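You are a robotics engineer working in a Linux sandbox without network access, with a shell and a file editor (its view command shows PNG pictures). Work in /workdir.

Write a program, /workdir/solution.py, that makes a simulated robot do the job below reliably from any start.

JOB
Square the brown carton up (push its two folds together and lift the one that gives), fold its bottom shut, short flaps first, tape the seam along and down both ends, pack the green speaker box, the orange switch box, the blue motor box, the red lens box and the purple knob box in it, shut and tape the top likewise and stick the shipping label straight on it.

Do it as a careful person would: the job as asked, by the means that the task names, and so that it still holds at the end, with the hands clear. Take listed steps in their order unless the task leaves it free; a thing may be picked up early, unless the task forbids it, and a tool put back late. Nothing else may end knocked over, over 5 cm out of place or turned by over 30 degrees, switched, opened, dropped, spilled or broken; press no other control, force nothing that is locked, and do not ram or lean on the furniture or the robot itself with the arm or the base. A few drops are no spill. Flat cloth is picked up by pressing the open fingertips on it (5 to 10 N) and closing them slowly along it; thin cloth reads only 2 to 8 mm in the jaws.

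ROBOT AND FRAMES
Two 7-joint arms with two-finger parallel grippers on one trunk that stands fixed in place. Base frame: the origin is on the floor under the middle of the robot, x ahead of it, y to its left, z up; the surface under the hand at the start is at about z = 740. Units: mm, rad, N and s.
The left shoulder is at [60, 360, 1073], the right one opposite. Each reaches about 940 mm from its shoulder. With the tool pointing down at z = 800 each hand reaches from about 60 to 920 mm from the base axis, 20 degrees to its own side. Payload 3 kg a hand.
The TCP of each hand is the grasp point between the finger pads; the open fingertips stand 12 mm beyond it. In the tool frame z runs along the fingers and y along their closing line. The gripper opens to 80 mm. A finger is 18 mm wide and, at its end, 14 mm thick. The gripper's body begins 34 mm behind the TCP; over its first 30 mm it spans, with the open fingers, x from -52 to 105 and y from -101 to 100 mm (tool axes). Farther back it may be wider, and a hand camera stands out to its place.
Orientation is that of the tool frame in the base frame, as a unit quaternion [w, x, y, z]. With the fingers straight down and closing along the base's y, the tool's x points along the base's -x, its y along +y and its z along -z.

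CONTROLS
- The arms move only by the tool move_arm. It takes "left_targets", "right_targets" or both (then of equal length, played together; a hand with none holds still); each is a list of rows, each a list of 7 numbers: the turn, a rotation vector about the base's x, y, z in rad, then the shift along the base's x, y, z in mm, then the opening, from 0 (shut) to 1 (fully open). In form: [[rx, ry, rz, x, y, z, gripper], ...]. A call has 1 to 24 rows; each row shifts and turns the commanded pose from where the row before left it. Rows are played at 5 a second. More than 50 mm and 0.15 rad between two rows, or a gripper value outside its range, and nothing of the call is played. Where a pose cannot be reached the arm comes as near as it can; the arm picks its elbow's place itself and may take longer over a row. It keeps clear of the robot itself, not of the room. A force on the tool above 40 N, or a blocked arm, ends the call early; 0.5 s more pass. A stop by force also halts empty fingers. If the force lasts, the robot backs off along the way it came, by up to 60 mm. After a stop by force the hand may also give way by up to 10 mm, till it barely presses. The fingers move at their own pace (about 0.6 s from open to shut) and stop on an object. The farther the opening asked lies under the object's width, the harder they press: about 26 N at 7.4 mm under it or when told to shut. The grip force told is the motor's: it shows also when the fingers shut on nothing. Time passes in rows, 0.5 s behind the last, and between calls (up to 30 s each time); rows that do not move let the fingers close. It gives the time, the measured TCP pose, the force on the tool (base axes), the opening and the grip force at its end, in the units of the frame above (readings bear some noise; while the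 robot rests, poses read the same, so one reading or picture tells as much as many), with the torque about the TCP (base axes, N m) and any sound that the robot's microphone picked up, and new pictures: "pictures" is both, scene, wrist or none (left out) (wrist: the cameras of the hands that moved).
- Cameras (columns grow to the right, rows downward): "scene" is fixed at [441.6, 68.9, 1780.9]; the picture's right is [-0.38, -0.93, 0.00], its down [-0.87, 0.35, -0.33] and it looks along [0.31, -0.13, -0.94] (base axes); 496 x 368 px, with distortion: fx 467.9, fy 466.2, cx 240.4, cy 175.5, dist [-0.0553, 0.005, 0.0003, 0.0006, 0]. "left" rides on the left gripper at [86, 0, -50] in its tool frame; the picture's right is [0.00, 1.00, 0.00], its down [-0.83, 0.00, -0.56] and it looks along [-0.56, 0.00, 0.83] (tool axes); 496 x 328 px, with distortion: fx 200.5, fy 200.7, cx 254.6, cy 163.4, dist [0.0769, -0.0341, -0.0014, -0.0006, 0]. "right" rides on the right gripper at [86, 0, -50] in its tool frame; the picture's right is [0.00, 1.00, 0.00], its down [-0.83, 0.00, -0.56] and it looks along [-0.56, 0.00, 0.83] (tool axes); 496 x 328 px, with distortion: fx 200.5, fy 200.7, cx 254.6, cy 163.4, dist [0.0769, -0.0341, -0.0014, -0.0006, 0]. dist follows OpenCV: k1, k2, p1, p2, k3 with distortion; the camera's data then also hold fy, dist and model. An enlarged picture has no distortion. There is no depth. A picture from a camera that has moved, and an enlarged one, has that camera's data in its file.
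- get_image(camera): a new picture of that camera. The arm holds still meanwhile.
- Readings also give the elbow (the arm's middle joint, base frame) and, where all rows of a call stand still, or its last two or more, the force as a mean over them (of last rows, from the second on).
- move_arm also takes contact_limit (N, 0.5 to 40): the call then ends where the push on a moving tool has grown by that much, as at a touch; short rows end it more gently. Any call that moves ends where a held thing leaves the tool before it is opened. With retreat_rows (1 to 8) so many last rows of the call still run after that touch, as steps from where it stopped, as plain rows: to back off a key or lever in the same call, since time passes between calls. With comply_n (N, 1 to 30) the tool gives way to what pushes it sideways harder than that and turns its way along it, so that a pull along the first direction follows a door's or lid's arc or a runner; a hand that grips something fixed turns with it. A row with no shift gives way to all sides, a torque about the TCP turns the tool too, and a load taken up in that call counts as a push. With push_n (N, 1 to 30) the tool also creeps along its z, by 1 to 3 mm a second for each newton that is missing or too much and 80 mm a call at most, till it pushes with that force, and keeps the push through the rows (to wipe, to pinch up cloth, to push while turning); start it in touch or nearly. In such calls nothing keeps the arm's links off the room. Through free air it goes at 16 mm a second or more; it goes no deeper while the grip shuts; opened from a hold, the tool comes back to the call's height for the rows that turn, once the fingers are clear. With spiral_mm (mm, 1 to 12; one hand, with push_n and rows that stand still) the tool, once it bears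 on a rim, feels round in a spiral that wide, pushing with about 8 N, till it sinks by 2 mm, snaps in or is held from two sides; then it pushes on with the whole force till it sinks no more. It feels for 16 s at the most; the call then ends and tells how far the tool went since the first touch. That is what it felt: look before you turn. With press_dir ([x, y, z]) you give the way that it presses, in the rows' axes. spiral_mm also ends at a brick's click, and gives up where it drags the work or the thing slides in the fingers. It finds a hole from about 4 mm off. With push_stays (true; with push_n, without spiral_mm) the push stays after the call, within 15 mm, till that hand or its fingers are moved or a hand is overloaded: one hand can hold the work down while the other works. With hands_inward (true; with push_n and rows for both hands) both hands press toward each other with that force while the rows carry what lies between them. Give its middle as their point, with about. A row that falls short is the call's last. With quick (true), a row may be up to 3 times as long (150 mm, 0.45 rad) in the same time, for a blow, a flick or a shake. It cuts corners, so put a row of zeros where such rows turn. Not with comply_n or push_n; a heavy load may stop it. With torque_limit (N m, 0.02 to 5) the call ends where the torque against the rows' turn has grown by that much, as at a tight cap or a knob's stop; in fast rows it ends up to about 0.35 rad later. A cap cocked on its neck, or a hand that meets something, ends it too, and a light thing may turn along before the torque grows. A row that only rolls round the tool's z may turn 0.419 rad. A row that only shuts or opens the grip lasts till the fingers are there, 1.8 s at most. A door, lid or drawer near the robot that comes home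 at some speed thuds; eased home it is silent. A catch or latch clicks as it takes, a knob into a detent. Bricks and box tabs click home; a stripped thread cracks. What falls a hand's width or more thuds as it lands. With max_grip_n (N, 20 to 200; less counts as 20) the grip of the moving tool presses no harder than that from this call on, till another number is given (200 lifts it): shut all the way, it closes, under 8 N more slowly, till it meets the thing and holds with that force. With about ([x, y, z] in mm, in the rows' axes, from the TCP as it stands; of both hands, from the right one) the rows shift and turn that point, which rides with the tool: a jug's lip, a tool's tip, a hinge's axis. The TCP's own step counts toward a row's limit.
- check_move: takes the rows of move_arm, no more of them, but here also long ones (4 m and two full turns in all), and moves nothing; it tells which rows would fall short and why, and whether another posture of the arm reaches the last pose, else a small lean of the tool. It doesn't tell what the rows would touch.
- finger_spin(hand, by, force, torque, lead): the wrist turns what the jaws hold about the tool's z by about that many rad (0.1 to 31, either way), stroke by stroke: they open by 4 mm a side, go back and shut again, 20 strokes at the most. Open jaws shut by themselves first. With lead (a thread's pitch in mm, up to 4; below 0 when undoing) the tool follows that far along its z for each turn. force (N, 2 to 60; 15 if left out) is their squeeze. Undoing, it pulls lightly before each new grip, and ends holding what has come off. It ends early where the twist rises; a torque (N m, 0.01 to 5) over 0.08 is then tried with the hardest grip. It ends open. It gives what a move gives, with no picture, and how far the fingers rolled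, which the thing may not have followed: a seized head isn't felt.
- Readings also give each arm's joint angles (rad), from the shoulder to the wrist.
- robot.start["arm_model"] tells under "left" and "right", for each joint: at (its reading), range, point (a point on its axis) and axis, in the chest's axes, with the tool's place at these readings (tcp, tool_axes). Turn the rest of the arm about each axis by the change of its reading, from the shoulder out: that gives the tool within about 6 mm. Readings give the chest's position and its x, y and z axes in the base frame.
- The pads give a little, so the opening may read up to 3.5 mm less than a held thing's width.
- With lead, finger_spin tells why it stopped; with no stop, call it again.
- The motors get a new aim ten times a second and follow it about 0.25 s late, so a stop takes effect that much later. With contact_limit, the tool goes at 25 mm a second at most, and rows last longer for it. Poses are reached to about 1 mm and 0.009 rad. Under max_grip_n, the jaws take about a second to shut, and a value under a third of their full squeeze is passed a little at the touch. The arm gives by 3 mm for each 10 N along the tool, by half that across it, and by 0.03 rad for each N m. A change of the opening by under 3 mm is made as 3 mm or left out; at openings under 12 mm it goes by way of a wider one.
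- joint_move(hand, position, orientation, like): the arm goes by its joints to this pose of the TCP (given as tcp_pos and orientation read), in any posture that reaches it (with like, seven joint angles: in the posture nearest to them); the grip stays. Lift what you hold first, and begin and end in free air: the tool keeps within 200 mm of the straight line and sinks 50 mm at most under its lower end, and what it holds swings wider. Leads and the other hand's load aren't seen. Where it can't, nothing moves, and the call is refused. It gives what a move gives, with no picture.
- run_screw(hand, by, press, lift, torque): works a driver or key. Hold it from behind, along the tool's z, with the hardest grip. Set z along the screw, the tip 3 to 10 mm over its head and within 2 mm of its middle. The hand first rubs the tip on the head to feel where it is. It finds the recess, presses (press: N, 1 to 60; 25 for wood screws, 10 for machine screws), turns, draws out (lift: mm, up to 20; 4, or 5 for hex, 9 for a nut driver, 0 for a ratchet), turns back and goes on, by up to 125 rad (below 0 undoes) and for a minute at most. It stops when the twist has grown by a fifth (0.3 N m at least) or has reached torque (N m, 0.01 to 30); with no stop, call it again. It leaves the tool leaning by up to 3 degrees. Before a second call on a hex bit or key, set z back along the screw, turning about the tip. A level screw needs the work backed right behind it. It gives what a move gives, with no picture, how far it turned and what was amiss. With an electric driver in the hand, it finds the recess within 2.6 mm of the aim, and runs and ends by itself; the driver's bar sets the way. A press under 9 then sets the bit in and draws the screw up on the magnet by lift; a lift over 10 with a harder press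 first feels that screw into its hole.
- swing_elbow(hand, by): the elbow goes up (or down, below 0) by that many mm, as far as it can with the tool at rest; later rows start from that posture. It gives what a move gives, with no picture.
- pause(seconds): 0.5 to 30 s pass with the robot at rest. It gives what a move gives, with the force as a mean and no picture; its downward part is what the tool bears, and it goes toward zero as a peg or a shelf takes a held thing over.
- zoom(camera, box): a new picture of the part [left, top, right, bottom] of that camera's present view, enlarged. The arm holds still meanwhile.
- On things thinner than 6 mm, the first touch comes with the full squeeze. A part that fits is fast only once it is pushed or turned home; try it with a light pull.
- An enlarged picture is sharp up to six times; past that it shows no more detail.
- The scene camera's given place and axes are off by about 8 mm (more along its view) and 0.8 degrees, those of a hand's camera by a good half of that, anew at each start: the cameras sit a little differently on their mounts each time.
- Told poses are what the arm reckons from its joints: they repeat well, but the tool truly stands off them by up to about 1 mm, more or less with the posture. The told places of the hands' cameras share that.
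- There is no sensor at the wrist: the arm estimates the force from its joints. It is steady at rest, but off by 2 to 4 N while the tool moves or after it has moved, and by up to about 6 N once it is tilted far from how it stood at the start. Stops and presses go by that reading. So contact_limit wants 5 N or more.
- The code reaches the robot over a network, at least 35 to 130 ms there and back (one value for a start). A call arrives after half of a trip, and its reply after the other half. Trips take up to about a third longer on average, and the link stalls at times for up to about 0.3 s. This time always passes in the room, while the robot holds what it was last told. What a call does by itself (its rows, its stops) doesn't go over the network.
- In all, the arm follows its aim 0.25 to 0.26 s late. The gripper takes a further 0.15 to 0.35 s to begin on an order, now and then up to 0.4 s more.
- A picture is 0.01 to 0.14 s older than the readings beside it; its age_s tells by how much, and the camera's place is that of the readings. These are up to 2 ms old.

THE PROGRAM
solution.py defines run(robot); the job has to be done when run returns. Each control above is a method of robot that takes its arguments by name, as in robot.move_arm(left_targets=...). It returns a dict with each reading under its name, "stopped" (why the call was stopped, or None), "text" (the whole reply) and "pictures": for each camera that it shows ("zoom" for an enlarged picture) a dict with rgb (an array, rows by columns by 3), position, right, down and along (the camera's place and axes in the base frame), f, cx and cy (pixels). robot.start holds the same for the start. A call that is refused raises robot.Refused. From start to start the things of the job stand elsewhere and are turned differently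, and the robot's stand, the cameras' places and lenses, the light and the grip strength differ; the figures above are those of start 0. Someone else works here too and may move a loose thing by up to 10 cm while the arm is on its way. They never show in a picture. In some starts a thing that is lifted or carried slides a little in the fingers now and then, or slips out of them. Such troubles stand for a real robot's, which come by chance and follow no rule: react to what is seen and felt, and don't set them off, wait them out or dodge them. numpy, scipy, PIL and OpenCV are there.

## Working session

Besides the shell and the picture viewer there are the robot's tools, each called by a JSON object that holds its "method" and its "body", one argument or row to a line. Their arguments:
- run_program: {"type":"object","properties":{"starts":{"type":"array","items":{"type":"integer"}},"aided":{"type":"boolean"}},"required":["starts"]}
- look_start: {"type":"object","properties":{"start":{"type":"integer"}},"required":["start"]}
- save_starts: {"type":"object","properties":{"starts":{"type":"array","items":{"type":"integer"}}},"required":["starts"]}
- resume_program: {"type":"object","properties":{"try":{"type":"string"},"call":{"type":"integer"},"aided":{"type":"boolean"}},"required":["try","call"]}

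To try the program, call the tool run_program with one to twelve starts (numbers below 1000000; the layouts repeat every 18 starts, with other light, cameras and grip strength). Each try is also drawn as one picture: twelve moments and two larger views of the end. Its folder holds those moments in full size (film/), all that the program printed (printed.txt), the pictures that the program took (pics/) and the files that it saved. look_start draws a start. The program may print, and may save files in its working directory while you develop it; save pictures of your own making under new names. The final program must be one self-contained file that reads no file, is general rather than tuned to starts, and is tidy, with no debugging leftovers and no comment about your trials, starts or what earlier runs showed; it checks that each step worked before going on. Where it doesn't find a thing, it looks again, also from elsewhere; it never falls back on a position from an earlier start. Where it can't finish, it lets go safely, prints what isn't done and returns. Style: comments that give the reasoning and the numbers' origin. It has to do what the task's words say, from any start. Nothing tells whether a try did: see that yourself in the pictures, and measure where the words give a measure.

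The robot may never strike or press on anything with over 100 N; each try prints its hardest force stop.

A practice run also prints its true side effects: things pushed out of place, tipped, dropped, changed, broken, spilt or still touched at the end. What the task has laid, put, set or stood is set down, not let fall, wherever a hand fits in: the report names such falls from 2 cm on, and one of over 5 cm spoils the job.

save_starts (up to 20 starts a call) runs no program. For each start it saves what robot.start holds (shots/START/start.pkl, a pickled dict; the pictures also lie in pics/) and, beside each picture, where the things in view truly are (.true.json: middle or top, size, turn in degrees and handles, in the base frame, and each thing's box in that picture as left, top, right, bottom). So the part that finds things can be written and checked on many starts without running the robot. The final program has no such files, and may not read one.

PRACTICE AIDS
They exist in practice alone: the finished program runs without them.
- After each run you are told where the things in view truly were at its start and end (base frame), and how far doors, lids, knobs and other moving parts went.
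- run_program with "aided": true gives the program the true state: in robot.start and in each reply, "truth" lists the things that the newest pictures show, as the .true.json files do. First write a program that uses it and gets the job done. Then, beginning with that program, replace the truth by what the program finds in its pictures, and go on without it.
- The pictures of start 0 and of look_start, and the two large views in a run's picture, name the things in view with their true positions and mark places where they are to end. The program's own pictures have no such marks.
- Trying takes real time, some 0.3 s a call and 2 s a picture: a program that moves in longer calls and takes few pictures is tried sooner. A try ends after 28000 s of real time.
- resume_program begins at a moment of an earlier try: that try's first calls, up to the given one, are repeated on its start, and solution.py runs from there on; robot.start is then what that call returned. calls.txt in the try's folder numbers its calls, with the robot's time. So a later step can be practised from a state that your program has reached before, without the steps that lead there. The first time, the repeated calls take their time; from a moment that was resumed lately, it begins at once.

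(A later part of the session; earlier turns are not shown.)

```bash
cd /workdir; cat dev/mk.sh dev/b.sh dev/x.sh
```

```text
#!/bin/bash
# mk.sh files... -> solution.py
cd /workdir; cat "$@" > solution.py; python3 -m py_compile solution.py
#!/bin/bash
# b.sh "args of drive" -> dev build of solution.py
cd /workdir; printf '\n\ndef run(robot):\n    drive(robot, %s)\n' "$1" > tmp/run.py
dev/mk.sh src/a_core.py src/b_eyes.py src/c_carton.py src/d_tape.py src/e_boxes.py src/f_label.py src/g_job.py dev/dbg.py ${2} tmp/run.py
#!/bin/bash
cd /workdir; dev/mk.sh src/a_core.py src/b_eyes.py src/c_carton.py src/d_tape.py src/e_boxes.py src/f_label.py src/g_job.py dev/dbg.py ${1:-dev/x.py}
```

```bash
cd /workdir && cat runs/073_start1022/log.txt | cut -c1-260; cat dev/x.py
```

```text
survey label [ 870.  -293.8    0. ] [870.0, -295.0, 815.0] gun [ 585.3 -487.8   10.8] [ 585. -489.   10.] flat [ 700.8  -18.6 -104.2] {'green': array([805.8, 148.5, -12.5]), 'orange': array([633.1, 314.9,  -6.7]), 'blue': array([705.7, 160.5,   3.3]), 'red': a
27 search L [ 1.2 -0.7  0.7] R [ 1.5  0.  -0.9]  red box (array([717.8, 310.8,  97.1,  75. ,  50. ,  34. ]), 1.0)
27 red L [ 1.2 -0.7  0.7] R [ 1.5  0.  -0.9]  [717.8 310.8  97.1] [720. 312. 757. -85.   0.] [ -0. -35.   0.]
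   ! 30 stopped in row 6 (left hand): the force on the tool changed by as much as was asked; the commanded pose now li []
      left [724.1 324.9 788. ] F [-0.2 -1.7  2.2] T [0.2 0.1 0.1] q -0.47 0.81 0.52 1.84 -0.78 0.48 -2.64
      right [ 669.8 -299.9 1060.2] F [ 0.1  0.  -0.5] T [-0.2 -0.   0. ] q 0.01 0.21 0.09 1.83 -0.02 1.11 0.11
31 dragging L [-4.  -0.9 12.8] R [ 0.2  0.  -0.5] 
   ! 32 stopped in row 7 (left hand): the force on the tool passed its limit at 40 N (the readings are from after the  []
      left [725.2 301.6 787.9] F [ 0.7 -0.9  2.4] T [-0.1  0.3 -0. ] q -0.43 0.82 0.52 1.82 -0.78 0.5 -2.6
      right [ 669.7 -300.1 1060.2] F [ 0.   0.3 -2.3] T [-0.2 -0.1  0. ] q 0.01 0.21 0.09 1.83 -0.02 1.11 0.11
32 dragged L [ 0.7 -0.9  2.4] R [ 0.   0.3 -2.3] 
37 search L [-0.5 -1.4  1.9] R [ 1.9  1.1 -2.5]  red box (array([719.9, 289.4,  95.9,  75. ,  50. ,  34. ]), 1.0)
37 red L [-0.5 -1.4  1.9] R [ 1.9  1.1 -2.5]  [719.9 289.4  95.9] [721. 291. 757. -85.   0.] [-10.  -17.3   0. ]
   ! 40 stopped in row 6 (left hand): the force on the tool changed by as much as was asked; the commanded pose now li []
      left [733.1 301.3 788.4] F [ 1.5 -1.5  2.5] T [0.1 0.3 0.1] q -0.42 0.83 0.51 1.81 -0.8 0.46 -2.62
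      right [ 669.8 -299.8 1060.2] F [ 0.3 -0.3 -2.2] T [-0.2 -0.1 -0.1] q 0.01 0.21 0.09 1.83 -0.02 1.11 0.11
41 dragging L [-3.  -0.5 13.4] R [ 0.3 -0.3 -2.3] 
42 dragged L [ 7.   3.1 12.3] R [ 0.6 -1.3 -2.9] 
47 search L [ 1.9 -1.3  0.7] R [ 2.2 -0.9 -2.5]  red box (array([715. , 279.7,  92.7,  75. ,  50. ,  34. ]), 0.9821428571428571)
47 red L [ 1.9 -1.3  0.7] R [ 2.2 -0.9 -2.5]  [715.  279.7  92.7] [716. 281. 757. -86.   0.] [-17.3 -10.    0. ]
   ! 50 stopped in row 6 (left hand): the force on the tool changed by as much as was asked; the commanded pose now li []
      left [733.  286.4 788.3] F [2.  0.  4.6] T [ 0.   0.5 -0.1] q -0.41 0.84 0.52 1.8 -0.82 0.47 -2.62
      right [ 669.8 -299.8 1060.2] F [ 1.8 -0.1 -0.6] T [-0.1  0.2  0.2] q 0.01 0.21 0.09 1.83 -0.02 1.11 0.11
51 dragging L [-1.8  0.9 15.2] R [ 1.8 -0.1 -0.5] 
52 dragged L [ 6.5  0.9 13.1] R [ 1.8 -0.4  0.2] 
57 search L [-1.1  0.5 -0.4] R [-1.2 -1.   0.3]  red box (array([700.3, 270.3,  95.2,  75. ,  50. ,  34. ]), 0.9107142857142857)
57 red L [-1.1  0.5 -0.4] R [-1.2 -1.   0.3]  [700.3 270.3  95.2] [702. 271. 757. -86.   0.] [0. 0. 0.]
72 search L [ 1.2 -0.9  1.2] R [ 1.3 -1.9 -1.4]  blue box (array([704.9, 161.1,   2.8,  75. ,  50. ,  34. ]), 1.0)
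72 blue L [ 1.2 -0.9  1.2] R [ 1.3 -1.9 -1.4]  [704.9 161.1   2.8] [706. 162. 757.   3.   0.] [0. 0. 0.]
87 search L [-0.4  1.   1.2] R [ 1.7  0.2 -2.4]  purple box (array([807. , 260.8,  82.2,  75. ,  50. ,  34. ]), 1.0)
87 purple L [-0.4  1.   1.2] R [ 1.7  0.2 -2.4]  [807.  260.8  82.2] [809. 262. 757.  82.   0.] [0. 0. 0.]
102 search L [ 0.8 -0.7  1.6] R [ 1.1 -2.  -2.7]  green box (array([804.6, 148.9, -12.2,  75. ,  50. ,  34. ]), 1.0)
102 green L [ 0.8 -0.7  1.6] R [ 1.1 -2.  -2.7]  [804.6 148.9 -12.2] [806. 150. 757. -12.   0.] [0. 0. 0.]
121 see L [ 1.7 -1.   1.1] R [ 0.8 -0.4 -1.7]  0 [ 700.1  -18.6 -104.3] 0.90 Bbf=0 Btf=0 fbf=0 ftf=0 lbf=0 ltf=0 lw=2 rbf=0 rtf=0 | [682.5 -91.5 746.5] [701. -19.] yaw -104.0
127 pressed L [-2.7  2.4 13.8] R [-6.1 -2.8 17.3] 
128 slid L [ 7.2 -1.8 13.1] R [10.7 -5.9 11.8] 
138 see L [ 3.2 -0.3  0.6] R [ 2.2 -0.2 -1.7]  0 [603.6  19.3 -90.2] 0.88 Bbf=0 Btf=0 fbf=0 ftf=0 lbf=0 ltf=0 lw=2 rbf=0 rtf=0 | [605.5 -56.  746.5] [606.  19.] yaw -90.0
144 pressed L [-2.6  2.  14.4] R [-2.6 -5.4 19.3] 
145 slid L [-7.4  1.9 13.2] R [-13.4  -3.5  20.3] 
155 see L [ 0.3 -1.4  0.9] R [ 1.4 -2.1  0.5]  0 [663.9  19.4 -90. ] 0.88 Bbf=0 Btf=0 fbf=0 ftf=0 lbf=0 ltf=0 lw=2 rbf=0 rtf=0 | [665.5 -56.  746.5] [666.  19.] yaw -90.0
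161 pressed L [-2.5  3.5 12.9] R [-6.7 -3.5 17.3] 
162 slid L [ 6.8 -4.7 11.8] R [12.1 -8.1 14.9] 
172 see L [ 1.  -2.4 -0.8] R [ 0.6  0.5 -2.6]  0 [601.6  53.9 -90.3] 0.87 Bbf=0 Btf=0 fbf=0 ftf=0 lbf=0 ltf=0 lw=2 rbf=0 rtf=0 | [603.5 -22.  746.5] [604.  53.] yaw -90.0
179 sq24 L [-2.1 12.7  2.1] R [  3.1 -14.2   1.4]  
182 sq48 L [-1.2  2.8 -0.4] R [ 0.5 -7.   0.5]  
183 sq84 L [ 0.1 -1.  -0.1] R [ 0.8 -3.9 -0.8]  
184 sq95 L [-1.  -0.6  0.7] R [ 3.4 -0.2  5.2]  
186 sq135 L [ 0.4 -1.8  1.1] R [ 0.7 -1.7  3.7]  
196 see L [-0.2 -0.9  1.9] R [ 1.1 -1.4 -2.8]  0 [599.9 -83.   -0.7   1.9] 0.82 0.29 Bbf=0 Btf=0 fbf=0 ftf=0 lbf=0 ltf=0 lw=92 rbf=0 rtf=0 | [604.  -82.5 818.5] [604. -86.] yaw -91.0
200 pinched L [1.2 0.2 5.1] R [ 1.8 -0.7 -2.3]  3.4
202 stood L [0.  1.5 9.8] R [ 1.7 -1.4 -3.2]  3.4
211 see L [ 0.5 -2.6  1.9] R [ 0.5 -0.1 -0.7]  0 [634.7   0.6 115.9  -1.8   0.4   1.3  -0.8] 0.88 0.39 Bbf=0 Btf=0 fbf=0 ftf=0 lbf=0 ltf=0 lw=87 rbf=0 rtf=0 | [634.5   2.5 866. ] [564. -28.] yaw -65.0


def run(robot):
    global FLAT_PLACE
    job = Job(robot); EYES.append(job.eyes); arms = job.arms
    job.survey(); arms.home(*HANDS)
    try:
        job.clear_the_spot()
        for place in (vec(600, 20, -90), vec(665, 20, -90), vec(600, 55, -90)):
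            job.flat = job.see((flat_shape, job.flat))[1]
            FLAT_PLACE = place; arms.home(*HANDS)
            try: slide_flat(arms, job.flat)
            except Trouble as e: print('TROUBLE', e); arms.draw_back()
            job.flat = place
        job.square(); job.stand(OPEN_END)
    except Trouble as e: print('TROUBLE', e)
    pickle.dump(SHOTS, open('views.pkl', 'wb'))
```

```bash
cd /workdir && cat src/a_core.py
```

```text
import itertools

import cv2
import numpy as np
from scipy.ndimage import map_coordinates
from scipy.optimize import least_squares
from scipy.spatial.transform import Rotation

EX, EY, EZ = np.eye(3)
HANDS = ("left", "right")
SIDE = {"left": 1, "right": -1}
SHOULDER = {hand: np.array([60.0, 360.0 * SIDE[hand], 1073.0]) for hand in HANDS}
TABLE = 740.0
HOME_JOINTS = 0.1, 0.2, 0.05, 1.85, 0, 1.1, 0.25


class Trouble(Exception):
    """Something did not go as planned."""


# ---------------------------------------------------------------- geometry

def vec(*values):
    return np.array(values, float)


def level(point, z=0):
    """The point moved plumb to a height."""
    return vec(point[0], point[1], z)


def unit(v):
    return np.asarray(v, float) / np.linalg.norm(v)


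def sind(deg):
    return np.sin(np.radians(deg))


def cosd(deg):
    return np.cos(np.radians(deg))


def heading(deg):
    """Level unit vector, so many degrees to the left of straight ahead."""
    return vec(cosd(deg), sind(deg), 0)


def bearing_of(v):
    return np.degrees(np.arctan2(v[1], v[0]))


def wrap(deg, period=360):
    return (deg + period / 2) % period - period / 2


def turn(axis, deg):
    return Rotation.from_rotvec(unit(axis) * np.radians(deg)).as_matrix()


def tool(along, camera_side):
    """Tool axes with the fingers along one direction and the camera toward another."""
    z = unit(along)
    x = unit(camera_side - z * np.dot(camera_side, z))
    return np.column_stack([x, np.cross(z, x), z])


def upright(camera_side, pitch=0):
    """Fingers down, then swung toward the camera's side by pitch degrees."""
    return tool(-EZ * cosd(pitch) + camera_side * sind(pitch),
                camera_side * cosd(pitch) + EZ * sind(pitch))


def placed(point, axes, part, grip=None):
    """The waypoint that puts a part of the tool (given in tool axes) on a point."""
    return point - axes @ part, axes, grip


def wrist_from_shoulder(hand, point, axes):
    """The wrist lies 207 mm up the tool; the stretched arm takes it about 780 mm from the shoulder."""
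    return point - axes[:, 2] * 207 - SHOULDER[hand]


def within_span(hand, point, axes):
    """The point, drawn level toward the shoulder as far as it takes to leave the arm 30 mm to spare."""
    arm = wrist_from_shoulder(hand, point, axes)
    return point - unit(level(arm)) * max(0, np.linalg.norm(arm[:2]) - np.sqrt(750 ** 2 - arm[2] ** 2))


def both(pose, *stops):
    """Waypoints for both hands from one rule, pose(hand, *stop)."""
    return {hand: [pose(hand, *stop) for stop in stops] for hand in HANDS}


# ---------------------------------------------------------------- the arms

class Arms:
    """Moves both hands through waypoints (position, axes, opening) and keeps the readings."""

    def __init__(self, robot):
        self.robot = robot
        self.reading = robot.start
        self.sounds = ""
        self.aim = {}
        self.grip = {}
        for hand in HANDS:
            self.grip[hand] = min(1.0, self.width(hand) / 80)
            self.aim[hand] = (self.position(hand), self.axes(hand))

    def call(self, control, **arguments):
        try:
            reply = getattr(self.robot, control)(**arguments)
        except self.robot.Refused as refusal:
            raise Trouble("the robot refused: %s" % refusal)
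        return self.note(reply)

    def note(self, reply):
        if "left_tcp_pos" in reply:
            self.reading = reply
        self.sounds += "".join(line for line in reply["text"].split("\n") if line.startswith("heard"))
        return reply

    def position(self, hand):
        return vec(*self.reading[hand + "_tcp_pos"])

    def axes(self, hand):
        w, x, y, z = self.reading[hand + "_orientation"]
        return Rotation.from_quat([x, y, z, w]).as_matrix()

    def force(self, hand):
        return vec(*(self.reading.get(hand + "_mean force") or self.reading[hand + "_contact_force"]))

    def width(self, hand):
        return self.reading[hand + "_grip_width"]

    def holds(self, hand, least):
        """Whether the jaws are shut on something at least that thick."""
        return self.grip[hand] == 0 and self.width(hand) > least

    def move(self, left=None, right=None, step=45, swing=0.14, may_stop=False, **options):
        """Play waypoints, both hands in step. None in a waypoint keeps what was.
        Returns False if a touch or the arm's reach ended the move, where that is allowed."""
        ways = {hand: way for hand, way in zip(HANDS, (left, right)) if way}
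        rows = {hand: [] for hand in ways}
        for k in range(max(map(len, ways.values()))):
            legs = {}
            for hand, way in ways.items():
                point, axes, grip = (tuple(way[k]) + (None,))[:3] if k < len(way) else (None,) * 3
                old_point, old_axes = self.aim[hand]
                point = old_point if point is None else point
                axes = old_axes if axes is None else axes
                if grip is not None:
                    self.grip[hand] = grip
                legs[hand] = np.r_[Rotation.from_matrix(axes @ old_axes.T).as_rotvec(), point - old_point]
                self.aim[hand] = (point, axes)
            count = max(1, *(int(np.ceil(max(np.linalg.norm(leg[:3]) / swing, np.linalg.norm(leg[3:]) / step)))
                             for leg in legs.values()))
            for hand, leg in legs.items():
                rows[hand] += [(leg / count).tolist() + [float(self.grip[hand])]] * count
        for first in range(0, len(rows[hand]), 24):
            targets = {hand + "_targets": rows[hand][first:first + 24] for hand in rows}
            if not self.went_through(self.call("move_arm", pictures="none", **targets, **options), ways, may_stop):
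                return False
        return True

    def went_through(self, reply, hands, may_stop=False):
        if not reply["stopped"] and "out of reach" not in reply["text"]:
            return True
        for hand in hands:
            self.aim[hand] = (self.position(hand), self.axes(hand))
        if not may_stop:
            raise Trouble("a move was cut short (%s)" % (reply["stopped"] or "out of reach"))
        return False

    def one(self, hand, *way, **options):
        return self.move(**{hand: way}, **options)

    def shift(self, hand, by, grip=None, **options):
        return self.one(hand, (self.aim[hand][0] + by, None, grip), **options)

    def set_grip(self, hand, grip):
        self.one(hand, (None, None, grip), (None, None), (None, None))

    def rest(self, seconds=0.5):
        self.call("pause", seconds=seconds)

    def posture(self, hand, point, axes, joints, may_stop=False):
        """Go by the joints into a known posture: the elbow drifts in straight moves.
        A great change that is refused, as the hand would dip on the way, is made in thirds."""
        x, y, z, w = Rotation.from_matrix(axes).as_quat().tolist()
        first = vec(*self.reading[hand + "_joint angles"])
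        for parts in ((1,), (0.33, 0.67, 1)):
            try:
                for part in parts:
                    reply = self.robot.joint_move(hand=hand, position=point.tolist(), orientation=[w, x, y, z],
                                                  like=(first + (joints - first) * part).tolist())
                    self.aim[hand] = (point, axes)
                    if not self.went_through(self.note(reply), [hand], may_stop):
                        return False
                return True
            except self.robot.Refused as refusal:
                say(self, 'refused', hand, first, point, str(refusal)[:60])
        if not may_stop:
            raise Trouble("the %s arm finds no way" % hand)
        return False

    def rise(self, hand, height, grip=None):
        """Go up to a height, if the hand is not above it already."""
        point, axes = self.aim[hand]
        if point[2] < height - 1:
            self.one(hand, (within_span(hand, level(point, height), axes), axes), may_stop=True)
        if grip not in (None, self.grip[hand]):
            self.one(hand, (None, None, grip))

    def home(self, *hands):
        """Raise the hands, unwind their wrists and bring them to the robot's sides, elbows up."""
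        for hand in hands:
            self.rise(hand, 1000)
            point, axes = self.aim[hand]
            place = vec(670, 300 * SIDE[hand], 1060)
            roll = np.degrees(self.reading[hand + "_joint angles"][6] - HOME_JOINTS[6]) * SIDE[hand]
            self.one(hand, *[(point + (place - point) * part, axes @ turn(EZ, roll * part)) for part in (0.33, 0.67, 1)],
                     (place, upright(-EX)), may_stop=True)
            self.posture(hand, place, upright(-EX), HOME_JOINTS, may_stop=True)

    def draw_back(self):
        """Set down what is held, take the hands out along their fingers and bring them home."""
        for hand in HANDS:
            if self.holds(hand, 15):
                self.one(hand, (level(self.aim[hand][0], TABLE + 30), None), step=10, contact_limit=10, may_stop=True)
            if self.holds(hand, 1.5):
                self.set_grip(hand, min(1.0, (self.width(hand) + 16) / 80))
            if self.aim[hand][0][2] < 1000:
                self.shift(hand, self.aim[hand][1][:, 2] * -50 + EZ * 10, step=12, may_stop=True)
        for hand in HANDS:
            self.rise(hand, 1000)
        # The hand that is further over on its own side makes way for the other.
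        self.home(*sorted(HANDS, key=lambda hand: -SIDE[hand] * self.aim[hand][0][1]))
```

```bash
cd /workdir && cat src/b_eyes.py
```

```text
# ---------------------------------------------------------------- seeing

CAMERA, CAMERA_LEAN = vec(86, 0, -50), 34.2   # a hand camera's place on the tool, and its lean to the fingers


def looking(target, bearing, tilt, distance):
    """The waypoint from which a hand's camera faces a bearing and sees a point, tilt degrees off plumb."""
    sight = heading(bearing) * sind(tilt) - EZ * cosd(tilt)
    return placed(target - sight * distance, upright(-heading(bearing), CAMERA_LEAN - tilt), CAMERA, 1.0)


class View:
    """One picture of a hand's camera, freed of distortion."""

    def __init__(self, hand, picture):
        self.hand = hand
        self.lens = np.array([[picture["f"], 0, picture["cx"]], [0, picture["fy"], picture["cy"]], [0, 0, 1]])
        self.rgb = cv2.undistort(np.asarray(picture["rgb"]), self.lens, vec(*picture["dist"]))
        self.told = vec(*picture["position"]), np.column_stack([picture[k] for k in ("right", "down", "along")])
        self.place, self.axes = self.told
        # Known pixels: inside the picture and clear of the open fingers in its lowest third.
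        self.known = cv2.erode(self.rgb.any(axis=2).astype(np.uint8), np.ones((5, 5)), borderValue=0) > 0
        for side in (1, -1):
            finger = vec((68, 64), (112, 64), (215, 175), (110, 175), (68, 110)) * (side, 1) + self.lens[:2, 2]
            self.known &= cv2.fillPoly(np.zeros(self.known.shape), [finger.astype(np.int32)], 1) == 0

    def mount(self, error):
        """Allow for how the camera sits on its mount: a shift and a turn, in its own axes."""
        place, axes = self.told
        self.place, self.axes = place + axes @ error[:3], axes @ Rotation.from_rotvec(error[3:]).as_matrix()
        return self

    def balance(self, gains):
        self.rgb = np.clip(self.rgb * gains, 0, 255).astype(np.uint8)
        return self

    def project(self, points):
        seen = (points - self.place) @ self.axes @ self.lens.T
        return seen[..., :2] / np.maximum(seen[..., 2:], 1)

    def rays(self, pixels):
        return np.c_[pixels, np.ones(len(pixels))] @ np.linalg.inv(self.lens).T @ self.axes.T

    def on_level(self, pixels, z):
        rays = self.rays(pixels)
        return self.place + rays * (z - self.place[2]) / np.minimum(rays[:, 2:], -0.05)


def white_balance(views):
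    """The gains for red, green and blue that make the table a plain mid grey in one camera's views.
    Of what lies in the table's plane, the bluer half is bare table and the rest mostly card."""
    table, seen = block(range(580, 841, 8), range(-650, 421, 8), (TABLE,)), []
    for view in views:
        pixels = view.project(table)
        pixels = pixels[sample(np.pad(view.known, 1) * 1.0, pixels + 1) > 0.99].astype(int)
        seen.append(cv2.blur(view.rgb, (5, 5))[pixels[:, 1], pixels[:, 0]] + 0.5)
    seen = np.vstack(seen)
    warmth = seen[:, 0] / seen[:, 2]
    seen = seen[warmth < np.median(warmth)]
    return 95 / np.median(seen[:, 1]) / np.median(seen / seen[:, 1:2], axis=0)


def calibrate(views):
    """How both cameras sit on their mounts. Two rays to one spot of the room must meet."""
    sift, spots = cv2.SIFT_create(contrastThreshold=0.02), []
    for view in views:
        keys, looks = sift.detectAndCompute(cv2.cvtColor(view.rgb, cv2.COLOR_RGB2GRAY), view.known.astype(np.uint8))
        spots.append((vec(*[key.pt for key in keys]), looks))
    pairs = []
    for i, j in itertools.combinations(range(len(views)), 2):
        same = np.array([(a.queryIdx, a.trainIdx) for a, b in cv2.BFMatcher().knnMatch(spots[i][1], spots[j][1], k=2)
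                         if a.distance < 0.75 * b.distance])
        if len(same) > 5:
            pairs.append((views[i], views[j], spots[i][0][same[:, 0]], spots[j][0][same[:, 1]]))
    # The mounts are good to about 3 mm and 0.3 degrees on each axis: that is the unit of the unknowns.
    spread = np.repeat([3, np.radians(0.3)], 3)

    def misses(errors):
        for view in views:
            view.mount(errors.reshape(2, 6)[HANDS.index(view.hand)] * spread)
        pixels = []
        for one, other, here, there in pairs:
            a, b, base = one.rays(here), other.rays(there), unit(other.place - one.place)
            slope = np.hypot(np.linalg.norm(np.cross(base, a), axis=1), np.linalg.norm(np.cross(base, b), axis=1))
            pixels.append(np.cross(a, b) @ base / slope * one.lens[0, 0])
        return np.concatenate(pixels)

    errors = np.zeros(12)
    for scale in (2, 1, 0.4):
        weights = 1 / (1 + (misses(errors) / scale) ** 2)
        errors = least_squares(lambda e: np.r_[misses(e) * weights / scale / 2, e], errors).x
    misses(errors)
    return dict(zip(HANDS, errors.reshape(2, 6) * spread))


# Hue (degrees, from and to) and saturation (percent, from and to) of each colour.
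COLOURS = {"green": (95, 165, 30, 100), "orange": (12, 26, 58, 100), "blue": (205, 242, 38, 100),
           "red": (-18, 11, 42, 100), "purple": (252, 305, 28, 100), "brown": (20, 42, 32, 100)}


def coloured(view, colour):
    hue, saturation, value = np.moveaxis(cv2.cvtColor(cv2.GaussianBlur(view.rgb, (3, 3), 0.7).astype(np.float32),
                                                      cv2.COLOR_RGB2HSV), 2, 0)
    first, last, least, most = COLOURS[colour]
    return ((hue - first) % 360 < last - first) & (least < saturation * 100) & (saturation * 100 <= most) & (value > 22)


def blobs(mask, smallest=25):
    closed = cv2.morphologyEx(mask.astype(np.uint8), cv2.MORPH_CLOSE, np.ones((3, 3)))
    found = cv2.findContours(closed, cv2.RETR_EXTERNAL, cv2.CHAIN_APPROX_NONE)[0]
    return [blob for blob in found if cv2.contourArea(blob) >= smallest]


def filled(view, shapes):
    mask = np.zeros(view.known.shape, np.uint8)
    for shape in shapes:
        cv2.fillPoly(mask, [shape], 1)
    return mask


def silhouette(view, corners):
    return filled(view, [cv2.convexHull(view.project(corners).astype(np.int32))]) & view.known


def in_sight(view, corners):
    """How much of a convex thing is inside the picture and clear of the fingers."""
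    area = cv2.contourArea(cv2.convexHull(view.project(corners).astype(np.float32)))
    return min(1.0, np.sum(silhouette(view, corners)) / area)


def share_of(mask, view, corners):
    """How much of a convex thing's silhouette the mask covers."""
    inside = silhouette(view, corners)
    return np.sum(inside & mask) / (np.sum(inside) + 1)


def depth_map(mask):
    """For each pixel, how far inside the mask it lies; below zero outside."""
    inside, outside = (cv2.distanceTransform(m, cv2.DIST_L2, cv2.DIST_MASK_PRECISE) for m in (mask, 1 - mask))
    return np.clip(inside.astype(float) - outside + 0.5 - mask, -60, 60)


def sample(image, pixels):
    return map_coordinates(image, [pixels[..., 1], pixels[..., 0]], order=1, mode="nearest")


def outline(view, parts):
    """Points on the outline of a thing made of convex parts, as weights on the parts' corners."""
    pixels = view.project(np.vstack(parts))
    corner, weights, hulls, first = np.eye(len(pixels)), [], [], 0
    for part in parts:
        hull = first + cv2.convexHull(pixels[first:first + len(part)].astype(np.float32), returnPoints=False)[:, 0]
        hulls.append(np.round(pixels[hull]).astype(np.int32))
        for a, b in zip(hull, np.roll(hull, 1)):
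            count = int(min(np.linalg.norm(pixels[a] - pixels[b]), 400) / 3) + 1
            weights += [corner[a] * t + corner[b] * (1 - t) for t in (np.arange(count) + 0.5) / count]
        first += len(part)
    weights = np.array(weights)
    at, whole = view.project(weights @ np.vstack(parts)), filled(view, blobs(filled(view, hulls)))
    return weights[(sample(depth_map(whole), at) < 1.6) & (sample(view.known * 1.0, at) > 0.99)]


def fit(views, masks, shape, guess, scales=(6, 2, 1)):
    """Lay the outline of shape(numbers) on the edge of the masks.
    Gives the numbers, and the share of the outline that lies within 2 pixels of an edge."""
    maps, numbers = [depth_map(mask) for mask in masks], np.r_[guess, 0.0]
    for scale in scales:
        outlines = [outline(view, shape(numbers[:-1])) for view in views]
        if sum(map(len, outlines)) < 15:
            return guess, 0.0

        def misses(trial):
            # The last number takes up the blur, which makes a mask a little too fat or too thin.
            corners = np.vstack(shape(trial[:-1]))
            off = [sample(m, view.project(w @ corners)) - np.tanh(trial[-1]) for view, m, w in zip(views, maps, outlines)]
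            return np.concatenate(off + [(trial - np.r_[guess, 0]) * 0.01])

        found = least_squares(misses, numbers, loss="cauchy", f_scale=scale, max_nfev=25)
        numbers = found.x
    return numbers[:-1], float(np.mean(abs(found.fun[:-len(numbers)]) < 2))


def block(xs, ys, zs):
    return vec(*itertools.product(xs, ys, zs))


def posed(parts, x, y, yaw):
    return [part @ turn(EZ, yaw).T + (x, y, 0) for part in parts]


def best_fit(views, masks, shape, guesses, enough=0.85):
    """The best fit from several first guesses, which are tried until one is good enough."""
    best = None, 0.0
    for guess in guesses:
        best = best_of([best, fit(views, masks, shape, vec(*guess))])
        if best[1] > enough:
            break
    return best


def best_of(fits):
    return max(fits, key=lambda found: found[1], default=(None, 0.0))


def middle_of(view, blob, z):
    moments = cv2.moments(blob)
    return view.on_level(vec((moments["m10"], moments["m01"])) / moments["m00"], z)[0]


class Eyes:
    """Takes pictures with the hands' cameras."""

    def __init__(self, arms):
        self.arms = arms
        self.errors = {hand: np.zeros(6) for hand in HANDS}
        self.gains = {hand: np.ones(3) for hand in HANDS}

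    def view(self, hand):
        picture = self.arms.call("get_image", camera=hand)["pictures"][hand]
        return View(hand, picture).mount(self.errors[hand]).balance(self.gains[hand])

    def survey(self):
        """Look over the whole table with both hands, and calibrate their cameras on the way."""
        def pose(hand, x, y, z, bearing, tilt, distance):
            return looking(vec(x, y * SIDE[hand], z), bearing * SIDE[hand], tilt, distance)

        stops = ((800, 330, 740, 35, 35, 430), (760, 260, 740, 0, 30, 480), (900, 150, 800, 0, 55, 400),
                 (820, 60, 740, -40, 35, 430), (760, 40, 740, -80, 30, 400))
        for hand in reversed(HANDS):
            self.arms.posture(hand, *pose(hand, *stops[0])[:2], (0.15, 0.25, 0.05, 1.8, 0, 1.05, 0.8))
        views = []
        for stop in stops:
            self.arms.move(**both(pose, stop))
            views += [self.view(hand) for hand in HANDS]
        self.errors = calibrate(views)
        self.gains = {hand: white_balance([view for view in views if view.hand == hand]) for hand in HANDS}
        return [view.balance(self.gains[view.hand]) for view in views]

    def overview(self, point, bearing, tilt):
        """Raise the hands and look at a point from its left and its right."""
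        self.arms.home(*HANDS)
        self.arms.move(**{hand: [looking(point, -bearing * SIDE[hand], tilt, 400)] for hand in HANDS}, may_stop=True)
        return [self.view(hand) for hand in HANDS]

    def search(self, hand, finder, near, name, good=0.8):
        """Look toward a place, from one side after another, until the finder is sure.
        Every view is well off plumb: from straight above, the lamps' glare washes out colours."""
        best = None, 0.0
        for twist, tilt, distance in ((0, 36, 330), (-35, 36, 330), (30, 45, 360), (-10, 30, 520)):
            bearing = bearing_of(near - SHOULDER[hand]) + twist * SIDE[hand]
            self.arms.rise(hand, 960, 1.0)
            self.arms.posture(hand, *looking(near, bearing, tilt, distance)[:2], HOME_JOINTS, may_stop=True)
            view = self.view(hand)
            best = best_of([best, finder(view)]); say(self.arms, 'search', name, best)
            if best[1] > good:
                break
            if best[1] > 0.3:
                near = level(best[0], near[2])
        if best[1] < 0.5:
            raise Trouble("the %s is not to be seen" % name)
        return best[0], view
```

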